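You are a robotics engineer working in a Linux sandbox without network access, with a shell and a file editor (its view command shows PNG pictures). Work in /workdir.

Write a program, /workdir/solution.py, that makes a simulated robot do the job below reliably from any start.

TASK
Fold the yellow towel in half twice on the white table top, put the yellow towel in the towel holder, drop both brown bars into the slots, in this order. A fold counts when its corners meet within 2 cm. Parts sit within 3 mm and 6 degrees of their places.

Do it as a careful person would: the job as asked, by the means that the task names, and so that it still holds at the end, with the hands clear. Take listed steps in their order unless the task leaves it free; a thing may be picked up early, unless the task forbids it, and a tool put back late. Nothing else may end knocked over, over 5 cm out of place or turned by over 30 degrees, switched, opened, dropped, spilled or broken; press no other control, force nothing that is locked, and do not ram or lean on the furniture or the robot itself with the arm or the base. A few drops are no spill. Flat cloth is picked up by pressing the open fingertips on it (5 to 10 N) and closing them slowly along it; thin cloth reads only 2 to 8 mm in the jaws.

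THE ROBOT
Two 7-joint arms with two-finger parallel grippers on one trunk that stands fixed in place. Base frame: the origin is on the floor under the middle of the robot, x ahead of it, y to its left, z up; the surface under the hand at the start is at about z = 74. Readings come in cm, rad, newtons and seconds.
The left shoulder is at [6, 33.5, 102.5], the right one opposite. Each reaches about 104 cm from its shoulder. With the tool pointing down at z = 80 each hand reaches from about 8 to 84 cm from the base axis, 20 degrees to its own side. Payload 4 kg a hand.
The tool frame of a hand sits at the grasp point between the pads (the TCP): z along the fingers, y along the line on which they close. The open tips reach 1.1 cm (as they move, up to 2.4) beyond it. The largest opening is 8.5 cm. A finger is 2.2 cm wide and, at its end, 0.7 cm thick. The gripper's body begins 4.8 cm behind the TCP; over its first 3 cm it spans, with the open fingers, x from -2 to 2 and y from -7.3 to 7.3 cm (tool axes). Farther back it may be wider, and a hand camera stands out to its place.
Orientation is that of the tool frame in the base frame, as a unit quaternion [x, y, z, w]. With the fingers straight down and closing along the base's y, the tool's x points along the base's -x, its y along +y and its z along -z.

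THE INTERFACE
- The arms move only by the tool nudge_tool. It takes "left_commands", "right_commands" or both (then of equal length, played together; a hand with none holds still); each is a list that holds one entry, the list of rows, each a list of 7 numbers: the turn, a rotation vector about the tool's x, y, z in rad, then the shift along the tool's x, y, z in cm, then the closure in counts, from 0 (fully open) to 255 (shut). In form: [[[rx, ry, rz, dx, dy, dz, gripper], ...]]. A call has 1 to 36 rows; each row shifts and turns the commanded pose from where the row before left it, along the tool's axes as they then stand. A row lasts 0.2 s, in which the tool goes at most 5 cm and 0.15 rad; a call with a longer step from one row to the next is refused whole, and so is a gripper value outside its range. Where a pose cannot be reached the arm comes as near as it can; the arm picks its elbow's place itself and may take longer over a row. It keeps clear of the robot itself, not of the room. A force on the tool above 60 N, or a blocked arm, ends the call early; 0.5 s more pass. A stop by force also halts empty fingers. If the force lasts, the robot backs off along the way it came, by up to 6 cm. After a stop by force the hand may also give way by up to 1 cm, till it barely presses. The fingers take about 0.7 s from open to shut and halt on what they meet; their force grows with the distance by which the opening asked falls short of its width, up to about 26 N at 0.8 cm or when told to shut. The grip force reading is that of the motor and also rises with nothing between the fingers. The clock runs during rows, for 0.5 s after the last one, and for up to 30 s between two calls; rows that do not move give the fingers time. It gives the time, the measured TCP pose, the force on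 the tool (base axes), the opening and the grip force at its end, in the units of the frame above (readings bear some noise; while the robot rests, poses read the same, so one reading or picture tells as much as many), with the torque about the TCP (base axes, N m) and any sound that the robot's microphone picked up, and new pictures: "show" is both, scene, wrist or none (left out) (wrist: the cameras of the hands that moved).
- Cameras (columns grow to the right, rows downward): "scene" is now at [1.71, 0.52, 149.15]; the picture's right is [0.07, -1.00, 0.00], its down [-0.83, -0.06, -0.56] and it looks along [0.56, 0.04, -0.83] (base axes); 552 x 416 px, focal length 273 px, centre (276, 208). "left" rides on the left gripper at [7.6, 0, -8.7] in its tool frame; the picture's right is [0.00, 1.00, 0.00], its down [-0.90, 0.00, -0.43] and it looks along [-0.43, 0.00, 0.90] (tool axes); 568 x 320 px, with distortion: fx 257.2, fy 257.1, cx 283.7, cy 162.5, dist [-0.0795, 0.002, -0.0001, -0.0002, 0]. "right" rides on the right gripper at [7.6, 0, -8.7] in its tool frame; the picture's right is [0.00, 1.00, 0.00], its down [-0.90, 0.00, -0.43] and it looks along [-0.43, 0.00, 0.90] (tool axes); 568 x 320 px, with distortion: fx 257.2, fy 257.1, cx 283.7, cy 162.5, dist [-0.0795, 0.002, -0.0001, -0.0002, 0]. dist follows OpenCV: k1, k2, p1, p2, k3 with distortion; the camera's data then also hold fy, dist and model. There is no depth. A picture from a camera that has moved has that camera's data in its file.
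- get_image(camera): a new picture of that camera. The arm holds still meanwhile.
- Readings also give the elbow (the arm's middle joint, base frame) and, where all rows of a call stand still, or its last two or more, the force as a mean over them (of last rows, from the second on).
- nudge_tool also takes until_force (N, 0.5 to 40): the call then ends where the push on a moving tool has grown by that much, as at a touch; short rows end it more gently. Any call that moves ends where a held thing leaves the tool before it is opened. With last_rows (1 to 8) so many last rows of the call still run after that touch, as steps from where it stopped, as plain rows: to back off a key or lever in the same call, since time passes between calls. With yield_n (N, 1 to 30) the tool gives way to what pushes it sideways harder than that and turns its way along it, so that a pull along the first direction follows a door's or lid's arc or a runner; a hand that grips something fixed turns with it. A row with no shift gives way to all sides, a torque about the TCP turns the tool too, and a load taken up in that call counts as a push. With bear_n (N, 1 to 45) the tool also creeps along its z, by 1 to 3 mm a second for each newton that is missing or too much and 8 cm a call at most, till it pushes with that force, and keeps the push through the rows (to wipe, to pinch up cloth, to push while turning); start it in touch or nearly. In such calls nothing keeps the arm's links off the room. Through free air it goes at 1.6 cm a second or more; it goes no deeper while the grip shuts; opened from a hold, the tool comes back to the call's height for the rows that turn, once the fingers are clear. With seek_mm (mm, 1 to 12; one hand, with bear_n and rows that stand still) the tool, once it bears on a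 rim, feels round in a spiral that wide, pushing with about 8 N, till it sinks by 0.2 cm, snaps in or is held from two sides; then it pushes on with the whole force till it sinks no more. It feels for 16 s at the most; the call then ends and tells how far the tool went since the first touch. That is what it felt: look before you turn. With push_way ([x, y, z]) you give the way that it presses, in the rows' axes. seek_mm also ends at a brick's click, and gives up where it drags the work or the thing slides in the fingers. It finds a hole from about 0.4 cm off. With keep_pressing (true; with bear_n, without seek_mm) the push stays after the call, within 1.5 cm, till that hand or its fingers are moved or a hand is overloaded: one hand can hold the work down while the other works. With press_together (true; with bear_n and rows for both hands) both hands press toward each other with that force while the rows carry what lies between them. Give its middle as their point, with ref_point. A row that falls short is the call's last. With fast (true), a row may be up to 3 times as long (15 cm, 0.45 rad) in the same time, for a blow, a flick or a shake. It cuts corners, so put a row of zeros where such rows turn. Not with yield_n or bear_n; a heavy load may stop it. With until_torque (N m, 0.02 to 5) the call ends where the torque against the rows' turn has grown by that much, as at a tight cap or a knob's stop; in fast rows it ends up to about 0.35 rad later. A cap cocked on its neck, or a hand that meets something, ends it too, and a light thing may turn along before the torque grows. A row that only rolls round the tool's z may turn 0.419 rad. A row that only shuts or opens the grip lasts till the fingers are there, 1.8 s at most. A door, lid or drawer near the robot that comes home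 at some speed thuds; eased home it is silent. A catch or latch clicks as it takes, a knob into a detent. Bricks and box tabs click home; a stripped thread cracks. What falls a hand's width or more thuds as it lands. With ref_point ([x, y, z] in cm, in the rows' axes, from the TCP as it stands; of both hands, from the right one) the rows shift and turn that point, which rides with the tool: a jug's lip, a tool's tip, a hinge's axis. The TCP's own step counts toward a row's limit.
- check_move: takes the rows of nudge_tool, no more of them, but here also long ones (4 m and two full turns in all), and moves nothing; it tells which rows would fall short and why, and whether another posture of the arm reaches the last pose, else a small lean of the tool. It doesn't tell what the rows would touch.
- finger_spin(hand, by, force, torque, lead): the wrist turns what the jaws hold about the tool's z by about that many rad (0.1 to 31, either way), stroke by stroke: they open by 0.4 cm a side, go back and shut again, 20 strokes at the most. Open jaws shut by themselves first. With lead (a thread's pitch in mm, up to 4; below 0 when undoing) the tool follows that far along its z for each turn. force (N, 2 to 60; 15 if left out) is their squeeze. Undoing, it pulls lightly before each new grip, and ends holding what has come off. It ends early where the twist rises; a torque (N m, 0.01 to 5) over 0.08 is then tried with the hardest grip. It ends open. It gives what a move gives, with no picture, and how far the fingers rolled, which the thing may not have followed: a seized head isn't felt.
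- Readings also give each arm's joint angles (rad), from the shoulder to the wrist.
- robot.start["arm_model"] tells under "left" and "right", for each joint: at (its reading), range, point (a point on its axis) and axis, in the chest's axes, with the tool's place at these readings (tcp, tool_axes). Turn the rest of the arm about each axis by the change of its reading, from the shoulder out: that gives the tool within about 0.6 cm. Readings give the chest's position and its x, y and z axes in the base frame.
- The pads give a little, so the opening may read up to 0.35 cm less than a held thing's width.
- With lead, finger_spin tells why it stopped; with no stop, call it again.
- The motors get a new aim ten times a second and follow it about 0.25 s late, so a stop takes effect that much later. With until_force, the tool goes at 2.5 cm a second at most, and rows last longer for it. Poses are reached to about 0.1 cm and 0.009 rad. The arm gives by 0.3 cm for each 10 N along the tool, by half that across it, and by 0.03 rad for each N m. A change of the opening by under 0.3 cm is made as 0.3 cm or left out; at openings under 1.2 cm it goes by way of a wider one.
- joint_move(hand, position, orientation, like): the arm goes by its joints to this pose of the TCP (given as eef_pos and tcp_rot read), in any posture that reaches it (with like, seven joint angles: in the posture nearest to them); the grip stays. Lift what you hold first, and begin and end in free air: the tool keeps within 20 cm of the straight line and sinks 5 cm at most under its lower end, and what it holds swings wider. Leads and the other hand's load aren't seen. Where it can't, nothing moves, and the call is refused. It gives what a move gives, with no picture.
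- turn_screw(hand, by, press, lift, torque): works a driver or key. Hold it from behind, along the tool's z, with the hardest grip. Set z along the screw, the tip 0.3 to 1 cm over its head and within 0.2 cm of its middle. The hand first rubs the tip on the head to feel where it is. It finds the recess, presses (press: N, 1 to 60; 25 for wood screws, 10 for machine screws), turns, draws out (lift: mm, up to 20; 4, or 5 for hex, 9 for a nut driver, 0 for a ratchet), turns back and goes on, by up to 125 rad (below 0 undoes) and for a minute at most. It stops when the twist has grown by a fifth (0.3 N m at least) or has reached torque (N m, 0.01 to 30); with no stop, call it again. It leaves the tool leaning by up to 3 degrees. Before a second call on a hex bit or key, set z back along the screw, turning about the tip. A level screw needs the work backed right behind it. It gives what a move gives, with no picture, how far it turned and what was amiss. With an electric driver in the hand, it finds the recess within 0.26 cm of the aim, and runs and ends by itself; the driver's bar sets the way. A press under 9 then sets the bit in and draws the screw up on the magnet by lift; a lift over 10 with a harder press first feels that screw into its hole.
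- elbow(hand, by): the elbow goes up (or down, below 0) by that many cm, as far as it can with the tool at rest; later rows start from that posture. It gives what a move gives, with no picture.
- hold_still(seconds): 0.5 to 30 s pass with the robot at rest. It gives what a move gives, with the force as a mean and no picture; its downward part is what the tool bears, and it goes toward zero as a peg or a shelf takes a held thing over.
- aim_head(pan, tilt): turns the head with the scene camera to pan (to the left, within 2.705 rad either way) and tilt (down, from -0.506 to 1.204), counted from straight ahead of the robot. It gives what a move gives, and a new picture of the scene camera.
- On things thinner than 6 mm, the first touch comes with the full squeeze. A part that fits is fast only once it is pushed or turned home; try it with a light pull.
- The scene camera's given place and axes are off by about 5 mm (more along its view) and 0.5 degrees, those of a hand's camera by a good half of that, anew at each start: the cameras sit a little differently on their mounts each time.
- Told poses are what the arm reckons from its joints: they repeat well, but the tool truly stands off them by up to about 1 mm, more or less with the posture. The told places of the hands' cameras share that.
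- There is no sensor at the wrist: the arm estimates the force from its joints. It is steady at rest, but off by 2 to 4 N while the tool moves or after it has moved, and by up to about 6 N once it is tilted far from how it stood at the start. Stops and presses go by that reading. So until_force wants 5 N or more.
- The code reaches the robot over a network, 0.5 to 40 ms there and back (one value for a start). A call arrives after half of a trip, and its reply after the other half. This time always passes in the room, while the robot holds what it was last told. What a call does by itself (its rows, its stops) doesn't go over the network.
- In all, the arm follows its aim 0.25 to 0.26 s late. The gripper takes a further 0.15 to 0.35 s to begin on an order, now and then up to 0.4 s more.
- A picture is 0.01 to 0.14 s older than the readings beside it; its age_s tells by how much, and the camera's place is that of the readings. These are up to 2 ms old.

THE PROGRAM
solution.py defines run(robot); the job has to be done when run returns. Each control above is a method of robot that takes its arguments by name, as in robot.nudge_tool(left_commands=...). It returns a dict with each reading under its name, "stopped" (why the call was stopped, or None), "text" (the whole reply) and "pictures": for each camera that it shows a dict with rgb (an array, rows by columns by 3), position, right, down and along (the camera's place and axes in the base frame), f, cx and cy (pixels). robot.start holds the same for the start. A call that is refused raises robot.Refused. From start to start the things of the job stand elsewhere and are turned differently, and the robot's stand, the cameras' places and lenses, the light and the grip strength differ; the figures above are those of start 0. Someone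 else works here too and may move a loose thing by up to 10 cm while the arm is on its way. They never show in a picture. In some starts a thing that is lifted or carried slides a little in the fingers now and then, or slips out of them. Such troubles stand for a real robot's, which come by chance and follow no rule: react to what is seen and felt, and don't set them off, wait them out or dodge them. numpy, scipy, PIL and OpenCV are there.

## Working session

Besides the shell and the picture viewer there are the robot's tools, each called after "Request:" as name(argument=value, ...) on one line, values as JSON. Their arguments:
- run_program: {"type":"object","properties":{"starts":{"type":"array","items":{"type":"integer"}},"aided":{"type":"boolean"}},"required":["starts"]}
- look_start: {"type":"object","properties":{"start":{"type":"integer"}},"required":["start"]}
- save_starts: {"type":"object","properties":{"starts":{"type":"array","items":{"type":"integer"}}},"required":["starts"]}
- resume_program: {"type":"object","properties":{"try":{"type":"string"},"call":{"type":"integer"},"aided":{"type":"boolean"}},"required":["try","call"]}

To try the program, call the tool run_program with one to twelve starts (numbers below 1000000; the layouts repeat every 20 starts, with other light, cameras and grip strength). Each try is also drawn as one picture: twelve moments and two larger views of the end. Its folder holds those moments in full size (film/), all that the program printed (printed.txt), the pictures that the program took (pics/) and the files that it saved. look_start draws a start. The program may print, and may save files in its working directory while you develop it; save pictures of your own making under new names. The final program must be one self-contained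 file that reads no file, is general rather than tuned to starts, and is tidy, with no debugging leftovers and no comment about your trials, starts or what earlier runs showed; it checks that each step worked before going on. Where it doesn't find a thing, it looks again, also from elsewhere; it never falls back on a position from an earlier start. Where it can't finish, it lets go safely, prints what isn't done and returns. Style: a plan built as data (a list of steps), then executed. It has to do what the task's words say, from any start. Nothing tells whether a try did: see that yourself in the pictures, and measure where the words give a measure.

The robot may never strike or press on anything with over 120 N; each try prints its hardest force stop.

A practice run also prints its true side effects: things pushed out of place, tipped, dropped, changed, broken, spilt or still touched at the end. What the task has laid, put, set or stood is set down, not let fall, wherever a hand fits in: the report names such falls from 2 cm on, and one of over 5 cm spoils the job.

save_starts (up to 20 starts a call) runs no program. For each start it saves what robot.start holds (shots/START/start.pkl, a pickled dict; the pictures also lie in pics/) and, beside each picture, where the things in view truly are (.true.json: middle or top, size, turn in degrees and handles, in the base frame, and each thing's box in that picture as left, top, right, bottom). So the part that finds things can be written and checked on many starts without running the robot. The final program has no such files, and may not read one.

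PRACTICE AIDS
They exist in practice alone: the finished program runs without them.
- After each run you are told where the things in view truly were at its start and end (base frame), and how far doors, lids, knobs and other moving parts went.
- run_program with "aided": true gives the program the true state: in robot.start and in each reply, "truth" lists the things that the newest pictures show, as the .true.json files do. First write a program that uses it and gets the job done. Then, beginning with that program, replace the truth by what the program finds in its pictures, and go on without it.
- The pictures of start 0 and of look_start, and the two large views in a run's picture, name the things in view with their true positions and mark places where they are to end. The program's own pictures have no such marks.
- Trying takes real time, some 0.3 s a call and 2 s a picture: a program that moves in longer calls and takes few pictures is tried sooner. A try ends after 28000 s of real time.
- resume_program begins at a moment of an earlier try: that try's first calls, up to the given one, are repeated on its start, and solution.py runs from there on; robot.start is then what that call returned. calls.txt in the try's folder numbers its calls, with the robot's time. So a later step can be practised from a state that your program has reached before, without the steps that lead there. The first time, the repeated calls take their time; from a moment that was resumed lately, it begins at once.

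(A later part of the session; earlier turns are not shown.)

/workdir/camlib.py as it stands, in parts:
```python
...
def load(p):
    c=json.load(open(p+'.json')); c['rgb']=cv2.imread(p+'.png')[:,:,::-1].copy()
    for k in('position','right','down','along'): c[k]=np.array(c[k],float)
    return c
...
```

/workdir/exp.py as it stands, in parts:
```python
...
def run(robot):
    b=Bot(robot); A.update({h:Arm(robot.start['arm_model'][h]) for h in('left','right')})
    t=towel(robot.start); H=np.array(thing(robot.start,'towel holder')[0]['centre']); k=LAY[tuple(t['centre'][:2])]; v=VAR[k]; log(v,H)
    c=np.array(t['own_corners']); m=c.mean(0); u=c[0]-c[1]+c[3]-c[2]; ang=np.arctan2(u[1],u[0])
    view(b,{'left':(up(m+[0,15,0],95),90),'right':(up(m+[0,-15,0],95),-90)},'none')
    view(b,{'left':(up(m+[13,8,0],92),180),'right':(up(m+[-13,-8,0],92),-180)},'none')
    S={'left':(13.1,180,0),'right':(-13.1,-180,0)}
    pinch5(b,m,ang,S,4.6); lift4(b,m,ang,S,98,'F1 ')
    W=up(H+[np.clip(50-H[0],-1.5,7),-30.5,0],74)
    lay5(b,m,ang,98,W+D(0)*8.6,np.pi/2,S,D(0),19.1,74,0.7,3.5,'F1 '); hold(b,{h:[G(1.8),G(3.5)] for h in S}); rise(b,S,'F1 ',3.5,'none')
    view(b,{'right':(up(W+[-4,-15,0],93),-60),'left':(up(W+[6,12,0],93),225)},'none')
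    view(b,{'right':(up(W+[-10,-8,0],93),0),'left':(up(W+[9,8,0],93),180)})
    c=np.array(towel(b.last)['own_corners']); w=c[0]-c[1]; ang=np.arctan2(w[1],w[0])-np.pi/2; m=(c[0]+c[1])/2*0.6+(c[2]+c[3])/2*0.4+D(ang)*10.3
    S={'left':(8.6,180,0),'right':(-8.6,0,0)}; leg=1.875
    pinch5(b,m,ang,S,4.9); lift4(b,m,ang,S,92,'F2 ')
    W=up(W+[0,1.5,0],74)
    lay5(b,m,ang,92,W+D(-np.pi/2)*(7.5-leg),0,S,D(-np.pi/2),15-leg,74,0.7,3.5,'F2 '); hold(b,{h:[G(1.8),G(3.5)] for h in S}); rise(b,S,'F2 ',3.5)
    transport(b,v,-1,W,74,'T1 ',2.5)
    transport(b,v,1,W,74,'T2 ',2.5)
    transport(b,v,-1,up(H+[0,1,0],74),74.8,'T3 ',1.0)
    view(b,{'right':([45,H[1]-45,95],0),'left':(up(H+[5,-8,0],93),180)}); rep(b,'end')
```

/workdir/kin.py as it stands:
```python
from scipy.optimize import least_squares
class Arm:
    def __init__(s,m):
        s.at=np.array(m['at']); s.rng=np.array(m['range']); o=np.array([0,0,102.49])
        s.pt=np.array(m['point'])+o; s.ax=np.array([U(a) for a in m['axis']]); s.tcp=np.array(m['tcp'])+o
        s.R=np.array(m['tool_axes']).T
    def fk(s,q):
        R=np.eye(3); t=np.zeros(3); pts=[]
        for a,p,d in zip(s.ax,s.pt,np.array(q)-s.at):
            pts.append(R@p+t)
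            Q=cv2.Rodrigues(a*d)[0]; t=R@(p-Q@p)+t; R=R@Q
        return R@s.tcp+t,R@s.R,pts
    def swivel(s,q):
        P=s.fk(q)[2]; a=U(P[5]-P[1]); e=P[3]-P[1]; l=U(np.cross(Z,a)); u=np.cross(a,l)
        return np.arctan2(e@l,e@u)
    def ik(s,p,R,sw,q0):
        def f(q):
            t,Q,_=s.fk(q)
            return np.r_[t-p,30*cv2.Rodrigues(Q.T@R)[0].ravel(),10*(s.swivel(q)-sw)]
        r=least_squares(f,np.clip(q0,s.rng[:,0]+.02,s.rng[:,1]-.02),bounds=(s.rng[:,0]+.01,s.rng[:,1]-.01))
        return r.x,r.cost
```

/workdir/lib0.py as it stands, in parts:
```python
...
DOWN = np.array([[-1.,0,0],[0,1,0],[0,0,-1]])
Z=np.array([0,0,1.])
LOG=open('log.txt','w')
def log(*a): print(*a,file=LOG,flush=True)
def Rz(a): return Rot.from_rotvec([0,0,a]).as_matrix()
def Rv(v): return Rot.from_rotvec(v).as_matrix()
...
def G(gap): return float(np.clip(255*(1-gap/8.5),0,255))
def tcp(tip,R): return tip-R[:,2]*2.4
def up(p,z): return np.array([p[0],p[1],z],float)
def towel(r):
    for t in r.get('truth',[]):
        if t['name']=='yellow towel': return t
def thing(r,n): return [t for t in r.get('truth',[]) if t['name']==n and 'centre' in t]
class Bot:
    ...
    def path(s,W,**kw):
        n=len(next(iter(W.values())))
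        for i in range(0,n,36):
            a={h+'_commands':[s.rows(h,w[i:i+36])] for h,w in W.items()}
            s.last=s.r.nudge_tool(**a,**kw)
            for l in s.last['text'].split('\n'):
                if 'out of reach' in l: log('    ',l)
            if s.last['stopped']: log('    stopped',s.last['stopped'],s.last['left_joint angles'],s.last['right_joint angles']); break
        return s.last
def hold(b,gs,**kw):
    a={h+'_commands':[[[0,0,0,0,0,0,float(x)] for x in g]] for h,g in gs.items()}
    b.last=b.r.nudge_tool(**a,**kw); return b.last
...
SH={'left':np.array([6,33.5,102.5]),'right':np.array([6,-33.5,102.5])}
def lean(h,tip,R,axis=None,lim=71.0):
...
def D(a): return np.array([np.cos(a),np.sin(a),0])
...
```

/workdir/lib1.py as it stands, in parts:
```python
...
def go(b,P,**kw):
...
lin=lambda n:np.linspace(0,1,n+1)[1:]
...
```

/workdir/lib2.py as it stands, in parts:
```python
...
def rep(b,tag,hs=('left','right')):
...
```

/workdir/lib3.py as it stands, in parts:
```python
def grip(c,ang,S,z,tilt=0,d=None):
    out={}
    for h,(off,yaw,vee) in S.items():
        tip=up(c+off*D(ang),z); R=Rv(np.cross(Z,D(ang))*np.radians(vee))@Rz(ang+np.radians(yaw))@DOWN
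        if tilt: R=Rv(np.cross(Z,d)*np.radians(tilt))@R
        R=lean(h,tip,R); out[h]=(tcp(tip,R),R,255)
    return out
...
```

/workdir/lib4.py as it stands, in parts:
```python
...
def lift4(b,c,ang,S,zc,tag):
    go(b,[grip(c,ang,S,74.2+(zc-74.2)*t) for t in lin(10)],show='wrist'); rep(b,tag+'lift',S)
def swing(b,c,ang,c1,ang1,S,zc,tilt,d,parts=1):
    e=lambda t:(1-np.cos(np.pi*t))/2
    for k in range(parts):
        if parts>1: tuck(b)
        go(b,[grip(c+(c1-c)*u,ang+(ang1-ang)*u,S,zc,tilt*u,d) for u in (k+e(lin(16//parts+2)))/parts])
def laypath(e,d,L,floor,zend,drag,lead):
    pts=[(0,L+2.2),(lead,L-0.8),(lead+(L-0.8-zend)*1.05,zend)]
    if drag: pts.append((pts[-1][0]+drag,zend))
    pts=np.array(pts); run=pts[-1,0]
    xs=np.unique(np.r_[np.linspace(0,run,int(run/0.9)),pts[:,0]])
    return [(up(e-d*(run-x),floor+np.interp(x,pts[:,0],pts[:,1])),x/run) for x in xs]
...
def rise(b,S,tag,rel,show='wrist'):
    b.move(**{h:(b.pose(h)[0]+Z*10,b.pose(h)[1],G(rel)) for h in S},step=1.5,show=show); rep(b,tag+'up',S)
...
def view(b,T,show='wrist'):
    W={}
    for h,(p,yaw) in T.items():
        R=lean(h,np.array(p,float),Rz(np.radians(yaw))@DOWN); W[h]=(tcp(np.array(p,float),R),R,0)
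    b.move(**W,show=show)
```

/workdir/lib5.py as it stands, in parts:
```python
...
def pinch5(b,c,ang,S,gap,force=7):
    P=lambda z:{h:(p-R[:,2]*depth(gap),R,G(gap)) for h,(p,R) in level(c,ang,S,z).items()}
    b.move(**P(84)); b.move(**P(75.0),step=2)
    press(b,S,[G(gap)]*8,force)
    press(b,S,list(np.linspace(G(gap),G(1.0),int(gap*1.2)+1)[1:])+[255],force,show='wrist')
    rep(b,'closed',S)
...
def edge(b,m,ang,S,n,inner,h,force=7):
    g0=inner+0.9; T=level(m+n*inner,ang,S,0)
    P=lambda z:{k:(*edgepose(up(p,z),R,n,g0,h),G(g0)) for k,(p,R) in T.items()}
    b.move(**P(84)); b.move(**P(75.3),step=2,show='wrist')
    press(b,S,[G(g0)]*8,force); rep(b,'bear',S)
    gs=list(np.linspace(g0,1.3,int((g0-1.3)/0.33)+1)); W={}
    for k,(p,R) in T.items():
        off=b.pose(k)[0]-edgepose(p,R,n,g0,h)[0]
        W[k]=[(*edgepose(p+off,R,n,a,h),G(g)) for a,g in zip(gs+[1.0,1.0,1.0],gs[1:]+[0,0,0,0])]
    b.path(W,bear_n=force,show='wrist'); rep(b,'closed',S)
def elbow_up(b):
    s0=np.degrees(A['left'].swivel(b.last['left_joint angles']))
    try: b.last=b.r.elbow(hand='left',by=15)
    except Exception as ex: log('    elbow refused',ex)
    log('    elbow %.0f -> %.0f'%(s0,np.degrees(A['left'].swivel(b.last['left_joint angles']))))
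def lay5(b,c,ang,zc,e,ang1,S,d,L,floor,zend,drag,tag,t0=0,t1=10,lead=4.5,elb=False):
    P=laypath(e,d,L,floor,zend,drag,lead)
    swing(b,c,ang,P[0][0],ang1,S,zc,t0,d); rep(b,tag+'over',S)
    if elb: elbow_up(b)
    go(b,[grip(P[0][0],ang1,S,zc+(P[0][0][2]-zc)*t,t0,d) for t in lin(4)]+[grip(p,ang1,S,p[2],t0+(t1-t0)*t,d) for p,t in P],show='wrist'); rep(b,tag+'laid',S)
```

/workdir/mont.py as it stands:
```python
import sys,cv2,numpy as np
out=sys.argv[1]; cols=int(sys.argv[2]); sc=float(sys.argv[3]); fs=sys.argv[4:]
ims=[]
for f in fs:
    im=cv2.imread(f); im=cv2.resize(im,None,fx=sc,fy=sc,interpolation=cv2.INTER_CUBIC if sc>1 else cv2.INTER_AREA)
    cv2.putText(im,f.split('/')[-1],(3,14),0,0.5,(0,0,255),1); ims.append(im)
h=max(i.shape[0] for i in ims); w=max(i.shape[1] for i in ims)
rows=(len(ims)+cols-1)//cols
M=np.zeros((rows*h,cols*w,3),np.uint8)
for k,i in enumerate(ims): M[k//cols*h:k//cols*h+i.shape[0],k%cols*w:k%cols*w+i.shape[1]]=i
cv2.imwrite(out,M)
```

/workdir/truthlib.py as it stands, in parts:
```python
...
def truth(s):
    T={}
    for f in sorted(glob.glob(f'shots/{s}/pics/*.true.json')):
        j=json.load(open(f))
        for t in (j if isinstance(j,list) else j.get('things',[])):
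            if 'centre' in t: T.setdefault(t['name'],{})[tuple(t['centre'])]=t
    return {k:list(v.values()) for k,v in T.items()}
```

```bash
cd /workdir && for s in 0 5 3 1 14 12 6 10 15 11 19; do echo "## $s $(head -1 runs/012_start$s/log.txt)"; sed -n '/F2 up/,/T1 up/p' runs/012_start$s/log.txt | grep -E 'F2 up|bear|closed|T1 up' | sed -E 's/ e-?[0-9]+\/-?[0-9]+//g; s/\| \[[^]]*\]//; s/ +/ /g; s/[lr]:\[ ?[-0-9.]+ +[-0-9.]+ +([0-9.]+) ?\]/\1/g; s/d\[.*\] M/M/' | cut -c1-60 | tr '\n' ';'; echo; done; cat runs/012_start7/log.txt | cut -c1-250 | head; ls runs/012_start3/pics | grep png | tr '\n' ' '
```

```text
## 0 (4.3, 0.3) [59.  35.5 77. ]
F2 up 84.7 g3.52 84.7 g3.52 M1.3 top75.6;bear 77.4 g5.19 76.1 g5.24;closed 76.8 g0.0 75.4 g0.44 M2.0 top76.8;T1 up 84.8 g4.0 84.8 g4.0 M18.9 top77.6;
## 5 (4.3, 0.45) [49.  40.5 77. ]
F2 up 84.7 g3.51 84.6 g3.51 M1.2 top75.6;bear 75.4 g5.24 75. g5.24;closed 75. g0.25 75.2 g0.8 M1.4 top76.8;T1 up 84.8 g4.05 84.5 g4.08 M17.7 top78.9;
## 3 (3.9, 0.45) [54.  40.5 77. ]
F2 up 84.7 g3.48 84.6 g3.48 M1.7 top77.6;bear 78.7 g4.8 78. g4.88;closed 78.3 g0.0 77.4 g0.0 M1.7 top77.6;T1 up 84.8 g4.0 84.7 g4.0 M1.7 top77.2;
## 1 (4.7, 0.3) [39.  30.5 77. ]
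F2 up 84.7 g3.53 84.9 g3.47 M1.1 top75.5;bear 76.6 g5.63 76. g5.68;closed 75.7 g0.0 75.6 g0.25 M1.5 top76.6;T1 up 84.8 g4.0 84.7 g4.03 M15.2 top78.4;
## 14 (4.7, 0.45) [49.  35.5 77. ]
F2 up 84.6 g3.52 84.8 g3.48 M1.6 top76.0;bear 76.4 g5.64 76. g5.59;closed 77.5 g0.0 75.2 g0.48 M3.6 top76.6;T1 up 84.8 g4.0 84.8 g3.96 M17.7 top77.4;
## 12 (4.3, 0.3) [54.  40.5 77. ]
F2 up 84.6 g3.49 84.6 g3.56 M1.2 top75.6;bear 76.8 g5.18 75.2 g5.26;closed 75.4 g0.0 75.1 g0.58 M1.5 top77.4;T1 up 84.7 g4.0 84.8 g4.03 M15.0 top77.5;
## 6 (4.3, 0.45) [49.  35.5 77. ]
F2 up 84.7 g3.48 84.8 g3.52 M1.2 top75.5;bear 78.1 g5.2 77.5 g5.25;closed 77.2 g0.0 75.7 g0.0 M1.2 top75.5;T1 up 84.8 g4.0 84.8 g4.0 M1.2 top75.5;
## 10 (4.3, 0.15) [49.  25.5 77. ]
F2 up 84.6 g3.55 84.7 g3.48 M1.5 top75.8;bear 76.6 g5.24 75.6 g5.21;closed 76.8 g0.0 75.1 g0.43 M2.2 top75.9;T1 up 84.9 g4.0 84.9 g4.0 M19.4 top78.1;
## 15 (4.3, 0.6) [49.  40.5 77. ]
F2 up 84.8 g3.53 84.7 g3.5 M1.2 top75.6;bear 78.9 g5.24 76.8 g5.21;closed 78.7 g0.0 75.9 g0.19 M1.6 top77.5;T1 up 84.8 g3.99 84.7 g3.99 M9.5 top78.8;
## 11 (7.6, 0.3) [54.  35.5 77. ]
F2 up 84.7 g3.48 84.7 g3.48 M1.8 top76.1;bear 74.4 g8.52 74.5 g8.52;closed 75.1 g0.44 75.2 g0.84 M1.8 top77.5;T1 up 84.8 g4.0 84.8 g4.0 M7.1 top79.6;
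## 19 (7.6, 0.45) [54.  30.5 77. ]
F2 up 84.6 g3.48 84.8 g3.55 M1.6 top76.4;bear 75.3 g8.51 75.7 g8.51;closed 75. g0.0 75.4 g0.61 M2.9 top77.7;T1 up 84.9 g4.01 84.8 g4.01 M10.0 top78.8;
(3.9, 0.3) [54.  25.5 77. ]
     right hand out of reach, approached as far as the arm can: row 7 (row 7: joint 6, 7 at its end (1 is at the shoulder); short by 0.3 cm and 0.035 rad)
     right hand out of reach, approached as far as the arm can: row 1 (row 1: joint 6, 7 at its end (1 is at the shoulder); short by 1.0 cm and 0.122 rad)
     right hand out of reach, approached as far as the arm can: row 1 (row 1: joint 6, 7 at its end (1 is at the shoulder); short by 1.5 cm and 0.122 rad)
     right hand out of reach, approached as far as the arm can: row 1 (row 1: joint 6, 7 at its end (1 is at the shoulder); short by 1.7 cm and 0.122 rad)
closed l:[55.9  3.5 91.7] g0.0 e27/28 r:[ 52.9 -30.2  93.2] g0.0 e-6/101 | [68.9  9.9 74.1] d[[-1.2,-41.7,0.0],[-30.5,-40.6,0.0],[-29.2,0.8,0.0]] M50.9 top75.0
     right hand out of reach, approached as far as the arm can: row 1 (row 1: joint 6, 7 at its end (1 is at the shoulder); short by 1.1 cm and 0.087 rad)
F1 lift l:[56.5  2.7 90.9] g0.0 e27/28 r:[ 52.7 -30.   92.9] g0.0 e-6/104 | [68.9  9.9 74.1] d[[-1.2,-41.7,0.0],[-30.5,-40.6,0.0],[-29.2,0.8,0.0]] M50.9 top75.0
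     right hand out of reach, approached as far as the arm can: row 1 (row 1: joint 6, 7 at its end (1 is at the shoulder); short by 1.2 cm and 0.122 rad)
000_left.png 000_right.png 000_scene.png 007_left.png 007_right.png 009_left.png 009_right.png 012_left.png 012_right.png 018_left.png 018_right.png 023_left.png 023_right.png 025_left.png 025_right.png 027_left.png 027_right.png 030_left.png 030_right.png 033_left.png 033_right.png 035_left.png 035_right.png 037_left.png 037_right.png 040_left.png 040_right.png 043_left.png 043_right.png 046_left.png 046_right.png 048_left.png 048_right.png 050_left.png 050_right.png 053_left.png 053_right.png 056_left.png 056_right.png 058_left.png 058_right.png 061_left.png 061_right.png 062_left.png 062_right.png 066_left.png 066_right.png 069_left.png 069_right.png 070_left.png 070_right.png 
```

```bash
cd /workdir && python3 - <<'E'
import pickle,numpy as np,json
from scipy.spatial.transform import Rotation as Rot
for s in (3,15,6,11):
    h=pickle.load(open(f'/workdir/runs/012_start{s}/hist.pkl','rb'))
    for t,r in h:
        if t in('F2 up','bear','closed') and 55<r['t']<100:
            print(s,t,r['t'],r['left_eef_pos'],r['left_force'],r['right_eef_pos'],r['right_force'],r['stopped'])
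for f in ('030','033','035','037'):
    d=json.load(open(f'runs/012_start3/pics/{f}_left.json')); print(f,d['position'])
E
sed -n 18,28p runs/012_start3/calls.txt; python3 mont.py v/a.png 3 0.8 runs/012_start3/pics/033_left.png runs/012_start3/pics/035_left.png runs/012_start3/pics/037_left.png runs/012_start11/pics/035_left.png runs/012_start11/pics/037_left.png runs/012_start11/pics/037_right.png
```

```text
3 F2 up 67.1 [61.14, 5.48, 87.02] [-2.3, -0.1, 0.9] [43.9, 5.52, 86.98] [0.7, -0.1, -0.7] None
3 bear 74.1 [59.57, 5.72, 79.97] [-2.4, -1.8, -1.5] [41.89, 5.55, 79.19] [-1.9, 0.1, -0.5] None
3 closed 77.4 [60.41, 7.48, 79.51] [-2.4, -1.2, 0.3] [42.91, 7.32, 78.6] [-2.6, -0.4, 1.6] None
15 F2 up 70.5 [58.56, 5.4, 87.16] [0.7, -1.8, -0.1] [41.46, 5.53, 87.08] [-2.6, 0.5, -3.2] None
15 bear 77.8 [57.51, 6.35, 80.11] [-0.7, -2.2, -0.5] [41.93, 6.38, 78.04] [1.4, -1.8, -1.4] None
15 closed 81.2 [59.56, 10.56, 79.85] [-1.7, -3.7, 0.1] [43.31, 8.9, 77.12] [1.4, -0.3, -0.9] stopped in row 15 (right hand): the arm was blocked (upper arm on the other arm); the commanded pose is now the measured one
6 F2 up 67.0 [58.66, 0.43, 87.11] [-0.2, -0.4, -0.2] [41.47, 0.44, 87.14] [1.3, 0.3, -1.4] None
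6 bear 74.7 [58.6, 1.31, 79.43] [-0.8, 2.1, -2.5] [40.67, 1.37, 78.67] [1.8, 0.2, 1.3] None
6 closed 78.2 [62.06, 3.03, 78.36] [-0.8, 0.9, -2.1] [42.97, 3.11, 76.96] [0.6, -6.0, -2.2] None
11 F2 up 69.1 [61.14, 0.51, 87.03] [0.7, -1.1, 1.5] [43.82, 0.56, 87.07] [0.1, -2.0, 0.3] None
11 bear 76.2 [61.96, 2.32, 75.62] [-1.1, 0.3, 1.3] [42.74, 2.41, 75.68] [-3.8, -1.5, 5.3] None
11 closed 81.7 [62.42, 5.16, 76.23] [-0.7, -8.4, 10.1] [42.51, 5.79, 76.37] [-2.1, -4.9, 9.6] None
030 [68.81, 3.88, 95.61]
033 [55.02, 4.66, 91.61]
035 [56.87, 4.52, 90.14]
037 [67.87, 7.51, 104.06]
18 53.5 s nudge_tool
19 55.5 s nudge_tool
20 62.2 s nudge_tool
21 65.1 s nudge_tool
22 67.1 s nudge_tool
23 70.8 s nudge_tool
24 71.9 s nudge_tool
25 74.1 s nudge_tool
26 77.4 s nudge_tool
27 83.0 s nudge_tool
28 87.3 s nudge_tool
```

View /workdir/v/a.png

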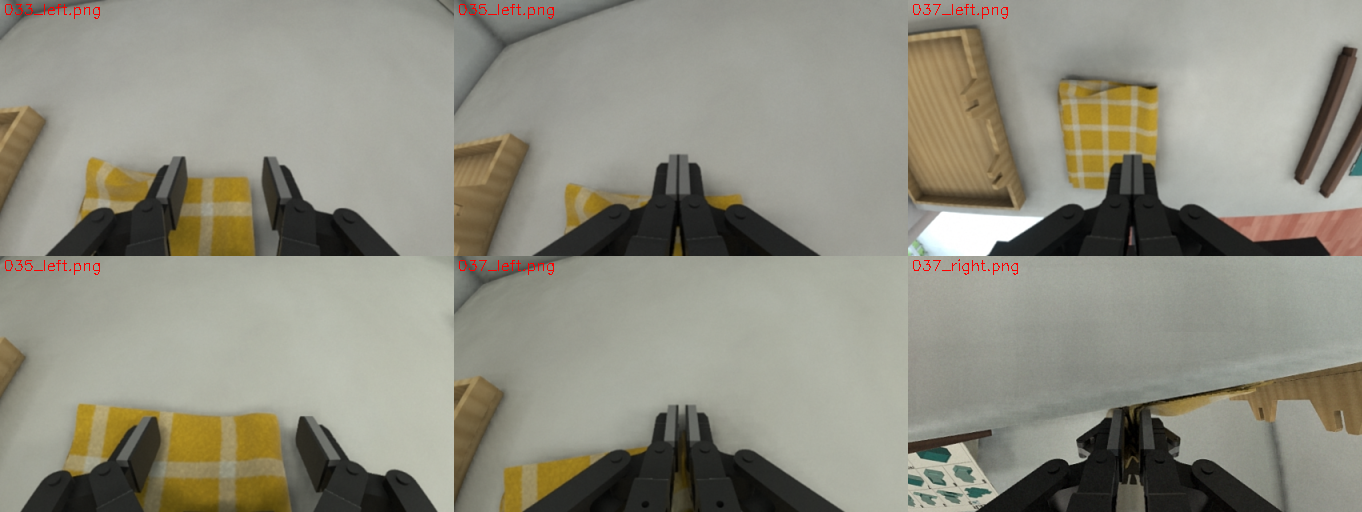

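```bash
cd /workdir && python3 - <<'E'
import pickle,numpy as np
exec(open('lib0.py').read().replace("open('log.txt','w')","None")); exec(open('kin.py').read())
for s in range(20):
    r=pickle.load(open(f'shots/{s}/start.pkl','rb'))
    o=[]
    for h in('left','right'):
        A=Arm(r['arm_model'][h]); q=r[h+'_joint angles']
        o.append(f"{np.round(r[h+'_eef_pos']).astype(int)} q7 {q[6]:.2f} q3 {q[2]:.2f} sw {np.degrees(A.swivel(q)):.0f}")
    print(s,*o)
h=pickle.load(open('runs/012_start7/hist.pkl','rb')); print(h[0][1]['right_joint angles'])
E
```

```text
0 [ 50  21 105] q7 2.71 q3 -0.50 sw 14 [ 51 -20 100] q7 2.49 q3 -0.87 sw -28
1 [52 16 99] q7 2.48 q3 -0.71 sw 24 [ 53 -33  99] q7 2.62 q3 -1.14 sw -41
2 [ 50  20 100] q7 2.59 q3 -0.67 sw 20 [ 48 -25 108] q7 2.51 q3 -1.19 sw -36
3 [49 23 98] q7 2.50 q3 -0.92 sw 29 [ 44 -13 105] q7 2.46 q3 -0.66 sw -16
4 [ 44  14 105] q7 2.42 q3 -0.79 sw 19 [ 51 -27 101] q7 2.59 q3 -0.98 sw -32
5 [ 48  26 106] q7 2.69 q3 -0.86 sw 22 [ 45  -8 108] q7 2.47 q3 -0.35 sw -10
6 [51 19 98] q7 2.59 q3 -0.59 sw 18 [ 49 -23 102] q7 2.50 q3 -1.01 sw -31
7 [ 54   8 102] q7 2.48 q3 -0.45 sw 18 [ 53 -36  99] q7 -2.56 q3 1.16 sw 38
8 [52 17 98] q7 2.49 q3 -0.72 sw 24 [ 52 -35 101] q7 2.62 q3 -1.22 sw -44
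9 [ 45  10 105] q7 2.47 q3 -0.42 sw 11 [ 54 -35  98] q7 -2.67 q3 0.93 sw 30
10 [ 37   4 103] q7 2.41 q3 0.02 sw 0 [ 50 -32 104] q7 2.61 q3 -1.23 sw -41
11 [ 44  14 105] q7 2.55 q3 -0.43 sw 10 [ 48 -25 105] q7 2.53 q3 -1.10 sw -33
12 [ 50  21 102] q7 2.66 q3 -0.61 sw 17 [ 51 -19 102] q7 2.48 q3 -0.89 sw -29
13 [ 45  10 106] q7 2.47 q3 -0.41 sw 11 [ 47 -27 105] q7 2.44 q3 -1.36 sw -43
14 [ 42  19 109] q7 2.52 q3 -0.97 sw 19 [ 41 -20 108] q7 2.54 q3 -0.98 sw -18
15 [ 48  25 104] q7 2.82 q3 -0.44 sw 10 [ 45 -11 104] q7 2.43 q3 -0.57 sw -15
16 [ 48  26 101] q7 2.56 q3 -1.05 sw 30 [ 50 -21 100] q7 2.52 q3 -0.87 sw -27
17 [ 52  17 104] q7 2.46 q3 -0.86 sw 30 [ 51 -18 102] q7 2.49 q3 -0.81 sw -27
18 [ 50  31 101] q7 2.62 q3 -1.12 sw 37 [ 45  -9 109] q7 2.47 q3 -0.39 sw -11
19 [ 45  10 105] q7 2.47 q3 -0.39 sw 11 [ 54 -32  99] q7 2.61 q3 -1.10 sw -41
[0.754, 1.29, 2.042, 1.6, -1.251, 2.005, -3.051]
```

```bash
cd /workdir && cat > fitik.py <<'E'
import pickle,numpy as np,glob
exec(open('lib0.py').read().replace("open('log.txt','w')","None")); exec(open('kin.py').read())
def jac(A,q):
    R=np.eye(3); t=np.zeros(3); ax=[];pts=[]
    for a,p,d in zip(A.ax,A.pt,np.array(q)-A.at):
        pts.append(R@p+t); ax.append(R@a)
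        Q=cv2.Rodrigues(a*d)[0]; t=R@(p-Q@p)+t; R=R@Q
    P=R@A.tcp+t; ax=np.array(ax)
    return P,R@A.R,np.vstack([np.cross(ax,P-np.array(pts)).T,ax.T])
def track(A,q,p1,R1,n=12,W=np.ones(7)):
    q=np.array(q,float); p0,R0,_=jac(A,q); rv=Rot.from_matrix(R0.T@R1).as_rotvec()
    for t in np.linspace(0,1,n+1)[1:]:
        for _ in range(2):
            p,R,J=jac(A,q); e=np.r_[p0+(p1-p0)*t-p,Rot.from_matrix(R0@Rv(rv*t)@R.T).as_rotvec()]
            q+=W*(J.T@np.linalg.solve(J*W@J.T+1e-6*np.eye(6),e))
    return q
if __name__=='__main__':
  for s in (1,5,10,12,19):
    h=pickle.load(open(f'runs/011_start{s}/hist.pkl','rb')); st=pickle.load(open(f'shots/{s}/start.pkl','rb'))
    for hand in('left','right'):
        A=Arm(st['arm_model'][hand]); o=[]
        for (t0,a),(t1,b) in zip(h,h[1:]):
            if not any(k in t1 for k in('lift','over','laid','up')): continue
            q0,q1=a[hand+'_joint angles'],b[hand+'_joint angles']; p1,R1,_=A.fk(q1)
            s0=np.degrees(A.swivel(q0)); o.append('%.0f/%.0f'%(np.degrees(A.swivel(q1))-s0,np.degrees(A.swivel(track(A,q0,p1,R1)))-s0))
        print(s,hand[0],' '.join(o))
E
python3 fitik.py
```

```text
1 l -0/0 -1/-1 -8/-9 -0/-0 -0/0 -1/-1 -3/-2 0/0 -0/0 -5/-5 4/4 0/0 7/-1 27/-1 7/6 1/1
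1 r 3/2 5/5 -16/-14 -0/0 -2/-1 -6/-7 7/8 -4/-3 -1/-1 -5/-5 7/6 -2/-2 -1/-1 -11/-12 4/5 -0/-1
5 l 0/0 -2/-2 -9/-10 -0/-0 -0/0 10/0 -3/-2 -0/0 -0/1 -4/-6 5/5 0/1 17/-1 8/-6 5/4 0/1
5 r -1/0 -8/-9 1/2 1/0 -1/-1 -3/-2 0/1 0/-0 -2/-1 -4/-5 5/5 -1/-0 -1/-0 -5/-5 2/2 -1/-1
10 l 1/0 7/6 -16/-16 -0/-0 3/-0 12/1 -3/-2 0/1 -0/0 -6/-5 5/5 -0/0 12/1 -11/-14 -2/2 0/1
10 r 2/2 5/5 -16/-15 0/0 -1/-0 -6/-6 4/5 -3/-3 -1/-1 -5/-5 7/6 -2/-2 -1/-1 -15/-16 3/2 -1/-1
12 l 0/0 -6/-6 -7/-7 -0/-0 2/0 7/-1 -3/-3 -0/0 -1/0 -0/-5 5/4 -0/1 19/0 2/-9 6/5 1/1
12 r 0/-0 -6/-7 -9/-8 -0/-0 -1/-1 -3/-4 4/4 -1/-1 -2/-2 -5/-5 6/5 -1/-1 -1/-1 -5/-7 3/3 -1/-1
19 l 2/0 8/7 -18/-19 -1/-0 8/-0 11/-0 -3/-1 -0/0 -0/1 -6/-6 5/5 -0/0 0/0 20/-9 5/5 1/1
19 r 1/1 0/-1 -14/-13 -0/-0 -2/-2 -5/-5 5/5 -2/-2 -1/-1 -6/-6 7/7 -2/-2 -1/-1 -12/-14 4/3 -0/-1
```

```bash
cd /workdir && for s in 0 5 3 14 12 6 11; do echo "## $s $(head -1 runs/012_start$s/log.txt)"; sed -n '/T3 lift/,$p' runs/012_start$s/log.txt | grep -v width | sed -E 's/ r:.*//; s/ +/ /g; s/ g[0-9.]+//' | cut -c1-70 | tr '\n' ';'; echo; done
```

```text
## 0 (4.3, 0.3) [59.  35.5 77. ]
T3 lift l:[57.2 -4. 92.9] e21/36;T3 over l:[67.6 25.6 92.9] e43/40; elbow 40 -> 7;T3 laid l:[67.5 40.1 75.5] e43/8;T3 up l:[67.5 40.1 85.5] e42/7;end l:[64. 27.5 93. ] e32/3;
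## 5 (4.3, 0.45) [49.  40.5 77. ]
T3 lift l:[56.8 8.9 93.1] e36/60; stopped stopped in row 16 (left hand): the arm was blocked (upper arm;T3 over l:[57.4 26.3 93.5] e52/61; STOP stopped in row 16 (left hand): the arm was blocked (upper arm on; elbow 61 -> 21; stopped stopped in row 13 (left hand): the arm was blocked (upper arm;T3 laid l:[58. 33.7 85.9] e52/40; STOP stopped in row 13 (left hand): the arm was blocked (upper arm on;T3 up l:[58. 33.5 96.1] e53/50;end l:[54. 32.7 92.7] e50/44;
## 3 (3.9, 0.45) [54.  40.5 77. ]
T3 lift l:[60.6 6.4 93. ] e29/39;T3 over l:[62.6 30.6 93. ] e49/44; elbow 44 -> 16;T3 laid l:[62.6 45.3 75.5] e50/17;T3 up l:[62.5 45.3 85.6] e48/16;end l:[59.1 32.6 93. ] e37/11;
## 14 (4.7, 0.45) [49.  35.5 77. ]
T3 lift l:[51.4 -1.6 93.1] e28/57; stopped stopped in row 15 (left hand): the arm was blocked (upper arm;T3 over l:[56.2 19.2 93.1] e47/56; STOP stopped in row 15 (left hand): the arm was blocked (upper arm on; elbow 56 -> 22; stopped stopped in row 22 (left hand): the arm was blocked (upper arm;T3 laid l:[58.2 36.5 78.6] e47/20; STOP stopped in row 22 (left hand): the arm was blocked (upper arm on;T3 up l:[58.2 36.5 88.6] e45/19;end l:[54. 27.5 93. ] e37/15;
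## 12 (4.3, 0.3) [54.  40.5 77. ]
T3 lift l:[55. 6.9 93. ] e35/65;T3 over l:[62.6 29.3 93.7] e54/79; elbow 79 -> 77; stopped stopped in row 4 (left hand): the arm was blocked (upper arm ;T3 laid l:[62.8 27.6 91.3] e53/75; STOP stopped in row 4 (left hand): the arm was blocked (upper arm on ;T3 up l:[ 62.8 27.6 101.3] e50/75;end l:[58.9 32.3 92.9] e53/69;
## 6 (4.3, 0.45) [49.  35.5 77. ]
T3 lift l:[57. 3.2 93.1] e29/43; stopped stopped in row 18 (left hand): the arm was blocked (upper arm;T3 over l:[57.3 23.8 93. ] e47/43; STOP stopped in row 18 (left hand): the arm was blocked (upper arm on; elbow 43 -> 8;T3 laid l:[57.6 40.3 75.5] e45/9;T3 up l:[57.7 40.3 85.6] e43/8;end l:[54. 27.5 93. ] e33/5;
## 11 (7.6, 0.3) [54.  35.5 77. ]
T3 lift l:[53.8 7.4 92.5] e31/36;T3 over l:[62.6 25.9 93.1] e45/39; elbow 39 -> 17;T3 laid l:[62.7 36.5 75.5] e45/18;T3 up l:[62.7 36.4 85.5] e45/18;end l:[59. 27.5 93. ] e36/13;
```

```bash
cd /workdir && cat > seg.py <<'E'
from fitik import *
def sd(a,b,c,d):
    t=np.linspace(0,1,25)[:,None]; P=a+(b-a)*t; Q=c+(d-c)*t
    return np.linalg.norm(P[:,None]-Q[None],axis=2).min()
def links(A,q):
    t,R,P=A.fk(q); return [(P[1],P[3]),(P[3],P[5]),(P[5],t)]
if __name__=='__main__':
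  for run,ss in(('011',(1,5,10,12,19)),):
   for s in ss:
    h=pickle.load(open(f'runs/{run}_start{s}/hist.pkl','rb')); st=pickle.load(open(f'shots/{s}/start.pkl','rb'))
    A={k:Arm(st['arm_model'][k]) for k in('left','right')}
    for (t0,a),(t1,b) in zip(h,h[1:]):
        if not any(k in t1 for k in('lift','over')) or 'F1' in t1: continue
        q0,q1=a['left_joint angles'],b['left_joint angles']; p1,R1,_=A['left'].fk(q1)
        ex=np.degrees(A['left'].swivel(q1)-A['left'].swivel(track(A['left'],q0,p1,R1)))
        L=links(A['left'],q1); R=links(A['right'],b['right_joint angles'])
        print(s,t1,'ex %.0f sw %.0f rsw %.0f'%(ex,np.degrees(A['left'].swivel(q1)),np.degrees(A['right'].swivel(b['right_joint angles']))),'fore-fore %.1f fore-hand %.1f hand-hand %.1f'%(sd(*L[1],*R[1]),sd(*L[1],*R[2]),sd(*L[2],*R[2])))
  print(np.round(A['left'].pt,1),np.round(A['left'].ax,2))
E
python3 seg.py
```

```text
1 F2 lift ex -0 sw 5 rsw -27 fore-fore 11.0 fore-hand 11.0 hand-hand 17.1
1 F2 over ex -0 sw 4 rsw -34 fore-fore 9.1 fore-hand 9.1 hand-hand 17.4
1 T1 lift ex -0 sw 4 rsw -29 fore-fore 10.9 fore-hand 10.9 hand-hand 17.3
1 T1 over ex -0 sw -1 rsw -34 fore-fore 9.7 fore-hand 9.7 hand-hand 17.2
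1 T2 lift ex 7 sw -10 rsw -29 fore-fore 9.5 fore-hand 9.5 hand-hand 16.7
1 T2 over ex 28 sw 18 rsw -40 fore-fore 11.6 fore-hand 11.6 hand-hand 17.3
5 F2 lift ex -0 sw 4 rsw -13 fore-fore 9.7 fore-hand 9.7 hand-hand 17.0
5 F2 over ex 9 sw 14 rsw -15 fore-fore 10.8 fore-hand 10.8 hand-hand 17.4
5 T1 lift ex -1 sw 13 rsw -15 fore-fore 9.5 fore-hand 9.5 hand-hand 17.1
5 T1 over ex 2 sw 10 rsw -19 fore-fore 9.1 fore-hand 9.1 hand-hand 17.1
5 T2 lift ex 18 sw 4 rsw -16 fore-fore 9.6 fore-hand 9.6 hand-hand 17.3
5 T2 over ex 14 sw 12 rsw -22 fore-fore 20.0 fore-hand 20.0 hand-hand 17.6
10 F2 lift ex 3 sw -6 rsw -27 fore-fore 9.6 fore-hand 9.6 hand-hand 17.3
10 F2 over ex 11 sw 6 rsw -33 fore-fore 9.0 fore-hand 9.0 hand-hand 17.1
10 T1 lift ex -0 sw 5 rsw -30 fore-fore 11.2 fore-hand 11.2 hand-hand 17.3
10 T1 over ex -0 sw -1 rsw -35 fore-fore 9.7 fore-hand 9.6 hand-hand 17.3
10 T2 lift ex 11 sw 27 rsw -26 fore-fore 9.3 fore-hand 9.2 hand-hand 17.0
10 T2 over ex 3 sw 16 rsw -41 fore-fore 10.0 fore-hand 10.0 hand-hand 17.3
12 F2 lift ex 1 sw 9 rsw -31 fore-fore 8.7 fore-hand 8.7 hand-hand 17.0
12 F2 over ex 7 sw 16 rsw -34 fore-fore 11.5 fore-hand 11.5 hand-hand 17.3
12 T1 lift ex -1 sw 14 rsw -31 fore-fore 9.0 fore-hand 9.0 hand-hand 16.7
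12 T1 over ex 5 sw 14 rsw -36 fore-fore 9.2 fore-hand 9.2 hand-hand 17.1
12 T2 lift ex 19 sw 24 rsw -30 fore-fore 9.3 fore-hand 9.3 hand-hand 17.2
12 T2 over ex 11 sw 26 rsw -35 fore-fore 21.8 fore-hand 21.5 hand-hand 17.6
19 F2 lift ex 9 sw 5 rsw -31 fore-fore 9.6 fore-hand 9.6 hand-hand 17.0
19 F2 over ex 12 sw 16 rsw -37 fore-fore 8.7 fore-hand 8.7 hand-hand 17.2
19 T1 lift ex -1 sw 16 rsw -32 fore-fore 10.8 fore-hand 10.8 hand-hand 16.9
19 T1 over ex 1 sw 10 rsw -38 fore-fore 9.8 fore-hand 9.7 hand-hand 17.2
19 T2 lift ex -0 sw 8 rsw -29 fore-fore 10.1 fore-hand 10.1 hand-hand 16.9
19 T2 over ex 29 sw 29 rsw -41 fore-fore 15.7 fore-hand 15.6 hand-hand 17.6
[[  6.   33.   89.6]
 [  6.2  33.5 102.5]
 [ 13.9  31.9 122. ]
 [ 21.   29.2 141.6]
 [ 36.8  16.  138.2]
 [ 45.    9.5 136.4]
 [ 45.    9.5 119.7]] [[ 0.    0.   -1.  ]
 [ 0.28  0.96  0.  ]
 [ 0.36 -0.1   0.93]
 [ 0.59  0.79 -0.14]
 [ 0.77 -0.61 -0.17]
 [ 0.62  0.79 -0.  ]
 [ 0.   -0.   -1.  ]]
```

```bash
cd /workdir && cat > mock.py <<'E'
import pickle,numpy as np,cv2
from scipy.spatial.transform import Rotation as Rot
from seg import Arm,jac,track,sd,links
class Mock:
    class Refused(Exception): pass
    def __init__(s,n,truth=None):
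        s.start=pickle.load(open(f'/workdir/shots/{n}/start.pkl','rb')); s.A={h:Arm(s.start['arm_model'][h]) for h in('left','right')}
        s.q={h:np.array(s.start[h+'_joint angles']) for h in s.A}; s.g={h:8.5 for h in s.A}; s.t=0; s.truth=truth; s.reset()
        s.start.update(s.read())
    def reset(s): s.worst=dict(clear=99,ey=-99,lim=9,tilt=0)
    def watch(s):
        L=links(s.A['left'],s.q['left']); R=links(s.A['right'],s.q['right']); w=s.worst
        w['clear']=min(w['clear'],*[sd(*a,*b) for a in L[1:] for b in R[1:]]); w['ey']=max(w['ey'],L[0][1][1],L[1][1][1])
        for h in s.A:
            m=np.minimum(s.q[h]-s.A[h].rng[:,0],s.A[h].rng[:,1]-s.q[h])
            if m.min()<w['lim']: w['lim']=m.min(); w['joint']=h[0]+str(m.argmin()+1)
            w['tilt']=max(w['tilt'],np.degrees(np.arccos(min(1,-s.A[h].fk(s.q[h])[1][2,2]))))
    def read(s):
        r=dict(t=round(s.t,1),stopped=None,text='',pictures={'x':0},truth=s.truth)
        for h,A in s.A.items():
            p,R,P=A.fk(s.q[h]); r.update({h+'_eef_pos':p.tolist(),h+'_tcp_rot':Rot.from_matrix(R).as_quat().tolist(),h+'_force':[0,0,0],h+'_finger_gap':round(s.g[h],2),h+'_grasp_force':0,h+'_joint angles':s.q[h].tolist(),h+'_elbow':P[3].tolist()})
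        return r
    def nudge_tool(s,left_commands=None,right_commands=None,**kw):
        C={h:c[0] for h,c in(('left',left_commands),('right',right_commands)) if c}
        P={h:s.A[h].fk(s.q[h])[:2] for h in C}; n=len(next(iter(C.values()))); assert n<=36 and all(len(c)==n for c in C.values())
        for i in range(n):
            for h,c in C.items():
                r=np.array(c[i]); roll=abs(r[0])+abs(r[1])<1e-9
                if np.linalg.norm(r[:3])>(0.419 if roll else 0.15) or np.linalg.norm(r[3:6])>5 or not 0<=r[6]<=255: raise s.Refused(f'row {i+1} {r}')
                p,R=P[h]; P[h]=(p+R@r[3:6],R@Rot.from_rotvec(r[:3]).as_matrix()); s.q[h]=track(s.A[h],s.q[h],*P[h],n=1); s.g[h]=8.5*(1-r[6]/255)
            if i%2==0 or i==n-1: s.watch()
        s.t+=0.2*n+0.5; return s.read()
    def joint_move(s,hand,position,orientation,like=None):
        q=track(s.A[hand],like,np.array(position),Rot.from_quat(orientation).as_matrix(),n=2); q0=s.q[hand]
        for t in np.linspace(0,1,8): s.q[hand]=q0+(q-q0)*t; s.watch()
        s.t+=3; return s.read()
    def elbow(s,hand,by):
        A=s.A[hand]; p,R,_=A.fk(s.q[hand]); sw=A.swivel(s.q[hand]); s.q[hand]=A.ik(p,R,min(sw,0.14),s.q[hand])[0]; s.watch(); return s.read()
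    def aim_head(s,**k): return s.read()
    def hold_still(s,**k): return s.read()
    def get_image(s,**k): return s.read()
E
sed -i 's/T=level(m+n\*inner,ang,S,0)/T=level(m+n*inner,ang,S,74.2)/' lib5.py
cat > lib6.py <<'E'
def seat(b,h,tip,yaw,sw):
    tip=np.array(tip,float); R=lean(h,tip,Rz(np.radians(yaw))@DOWN); s=1 if h=='left' else -1
    az=np.arctan2(*(tip-SH[h])[[1,0]]); q0=np.array([-az,0.8,0,1.2,0,1.1,s*np.pi-np.radians(yaw)+az])
    q0[6]=np.clip(q0[6],-3,3)
    q,c=A[h].ik(tcp(tip,R),R,np.radians(sw),q0)
    b.last=b.r.joint_move(hand=h,position=[float(x) for x in tcp(tip,R)],orientation=[float(x) for x in Rot.from_matrix(R).as_quat()],like=[float(x) for x in q])
def lay6(b,c,ang,zc,e,S,d,L,floor,zend,drag,tag,t0,t1,lead):
    P=laypath(e,d,L,floor,zend,drag,lead); s=P[0][0]; m=c+(s-c)*0.4
    swing(b,c,ang,m,0,S,zc,t0,d); rep(b,tag+'mid',S); elbow_up(b)
    ease=lambda t:(1-np.cos(np.pi*t))/2
    go(b,[grip(m+(s-m)*ease(t),0,S,zc,t0,d) for t in lin(14)]); rep(b,tag+'over',S)
    go(b,[grip(s,0,S,zc+(s[2]-zc)*t,t0,d) for t in lin(4)]+[grip(p,0,S,p[2],t0+(t1-t0)*t*t,d) for p,t in P],show='wrist'); rep(b,tag+'laid',S)
E
cat > exp.py <<'E'
LAY={(60.0,-1.5):0,(43.3,-4.2):1,(40.0,-1.5):2,(60.8,4.1):3,(45.0,-6.5):4,(50.0,3.5):5,(50.0,-1.5):6,(53.7,-10.5):7,(49.3,-10.2):10,(55.0,3.5):12,(55.0,-1.2):14,(51.5,-7.7):19,(53.8,6.5):15,(55.0,-1.5):11}
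VAR={0:(4.3,0.3),5:(4.3,0.45),7:(3.9,0.3),3:(3.9,0.45),1:(4.7,0.3),14:(4.7,0.45),
     12:(4.3,0.3),6:(4.3,0.45),10:(4.3,0.15),15:(4.3,0.6),11:(7.6,0.3),19:(7.6,0.45)}
def transport(b,v,side,way,goal,floor,tag,drag):
    t=towel(b.last); o=np.array(t['corners']); c=np.array(t['own_corners'])
    i=np.argsort(-side*o[:,1]); a,e=o[i[:2]][np.argsort(o[i[:2],0])]; ang=np.arctan2(*(e-a)[[1,0]]); n=D(ang+np.pi/2)*-side
    m=(a+e)/2; log('   width',np.round((c-m)@n,1))
    if np.ptp((c-m)@n)>5: raise StopIteration
    inner,h=v; d=D(np.pi/2)*way; S={'left':(8.8,180,0),'right':(-8.8,0,0)}
    edge(b,m,ang,S,n,inner,h)
    if min(b.last[k+'_finger_gap'] for k in S)<0.1: raise StopIteration
    m=m+n*(inner-0.5); lift4(b,m,ang,S,93,tag)
    used=3.75*(1+(inner>6))
    if floor>74: lay6(b,m,ang,93,goal+d*(7.5-used),S,d,15-used,floor,0.8,drag,tag,25,10,3.5)
    else: lay5(b,m,ang,93,goal+d*(7.5-used),0,S,d,15-used,floor,0.8,drag,tag,t0=10,t1=10,lead=3.5)
    hold(b,{h:[G(2),G(4)] for h in S}); rise(b,S,tag,4)
def run(robot):
    try: job(robot)
    except StopIteration: log('gave up')
    except robot.Refused as ex: log('refused',ex)
def job(robot):
    b=Bot(robot); A.update({h:Arm(robot.start['arm_model'][h]) for h in('left','right')})
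    t=towel(robot.start); H=np.array(thing(robot.start,'towel holder')[0]['centre']); k=LAY[tuple(t['centre'][:2])]; v=VAR[k]; log(v,H)
    c=np.array(t['own_corners']); m=c.mean(0); u=c[0]-c[1]+c[3]-c[2]; ang=np.arctan2(u[1],u[0])
    seat(b,'right',up(m+[-10,-17,0],95),-180,-30); seat(b,'left',up(m+[10,15,0],95),180,22); rep(b,'seat')
    S={'left':(13.1,180,0),'right':(-13.1,-180,0)}
    pinch5(b,m,ang,S,4.6); lift4(b,m,ang,S,98,'F1 ')
    W=up(H+[np.clip(50-H[0],-1.5,7),-30.5,0],74)
    lay5(b,m,ang,98,W+D(0)*8.6,np.pi/2,S,D(0),19.1,74,0.7,3.5,'F1 '); hold(b,{h:[G(1.8),G(3.5)] for h in S}); rise(b,S,'F1 ',3.5,'none')
    view(b,{'right':(up(W+[-4,-15,0],93),-60),'left':(up(W+[6,12,0],93),225)},'none')
    seat(b,'left',up(W+[9,10,0],93),180,22)
    view(b,{'right':(up(W+[-10,-8,0],93),0),'left':(up(W+[9,8,0],93),180)}); rep(b,'seat')
    c=np.array(towel(b.last)['own_corners']); w=c[0]-c[1]; ang=np.arctan2(w[1],w[0])-np.pi/2; m=(c[0]+c[1])/2*0.6+(c[2]+c[3])/2*0.4+D(ang)*10.3
    S={'left':(8.6,180,0),'right':(-8.6,0,0)}; leg=1.875
    pinch5(b,m,ang,S,4.9); lift4(b,m,ang,S,92,'F2 ')
    W=up(W+[0,1.5,0],74)
    lay5(b,m,ang,92,W+D(-np.pi/2)*(7.5-leg),0,S,D(-np.pi/2),15-leg,74,0.7,3.5,'F2 '); hold(b,{h:[G(1.8),G(3.5)] for h in S}); rise(b,S,'F2 ',3.5)
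    transport(b,v,-1,-1,W,74,'T1 ',2.5)
    transport(b,v,-1,1,W,74,'T2 ',2.5)
    transport(b,v,1,-1,up(H+[0,1,0],74),74.8,'T3 ',1.0)
    view(b,{'right':([45,H[1]-45,95],0),'left':(up(H+[5,-8,0],93),180)}); rep(b,'end')
E
cat > dry.py <<'E'
import sys,pickle,numpy as np,copy
from mock import Mock
import solution as S
for n in map(int,sys.argv[1:]):
    import glob
    h=pickle.load(open(f'runs/012_start{n}/hist.pkl','rb')); tr=None
    from truthlib import truth
    T=truth(n); tw=copy.deepcopy(T['yellow towel']) if isinstance(T,dict) else None
    print(type(T), list(T)[:5]); break
E
cat lib0.py kin.py lib1.py lib2.py lib3.py lib4.py lib5.py lib6.py exp.py > solution.py; cat truthlib.py; python3 -c "
from truthlib import truth
print(truth(3))" | cut -c1-900
```

```text
import json,glob,numpy as np
def truth(s):
    T={}
    for f in sorted(glob.glob(f'shots/{s}/pics/*.true.json')):
        j=json.load(open(f))
        for t in (j if isinstance(j,list) else j.get('things',[])):
            if 'centre' in t: T.setdefault(t['name'],{})[tuple(t['centre'])]=t
    return {k:list(v.values()) for k,v in T.items()}
{'yellow towel': [{'name': 'yellow towel', 'centre': [60.8, 4.1, 74.1], 'corners': [[42.6, 21.9, 74.1], [50.2, -18.8, 74.1], [79.0, -13.7, 74.1], [71.4, 27.3, 74.1]], 'top_z': 75.0, 'own_corners': [[71.4, 27.3, 74.1], [42.6, 21.9, 74.1], [50.2, -18.8, 74.1], [79.0, -13.7, 74.1]], 'lies_open': 1.0, 'box': [235, 205, 359, 271]}], 'holder bar': [{'name': 'holder bar', 'centre': [55.6, -23.9, 75.0], 'size': [24.2, 1.8, 2.0], 'yaw': 179.0, 'tilt': 0, 'foot_top_z': [74.0, 76.0], 'box': [369, 226, 380, 289]}, {'name': 'holder bar', 'centre': [51.8, -32.0, 75.0], 'size': [24.2, 1.8, 2.0], 'yaw': 176.0, 'tilt': 0, 'foot_top_z': [74.0, 76.0], 'box': [394, 237, 407, 304]}], 'towel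 holder': [{'name': 'towel holder', 'centre': [54.0, 40.5, 77.0], 'size': [23.6, 30.6, 6.0], 'yaw': -90.0, 'tilt': 0, 'foot_top_z': [74.0, 80.0], 'box': [140, 198, 236, 278]}], 'teal mailer left inner wall': [{'name': 'tea
```

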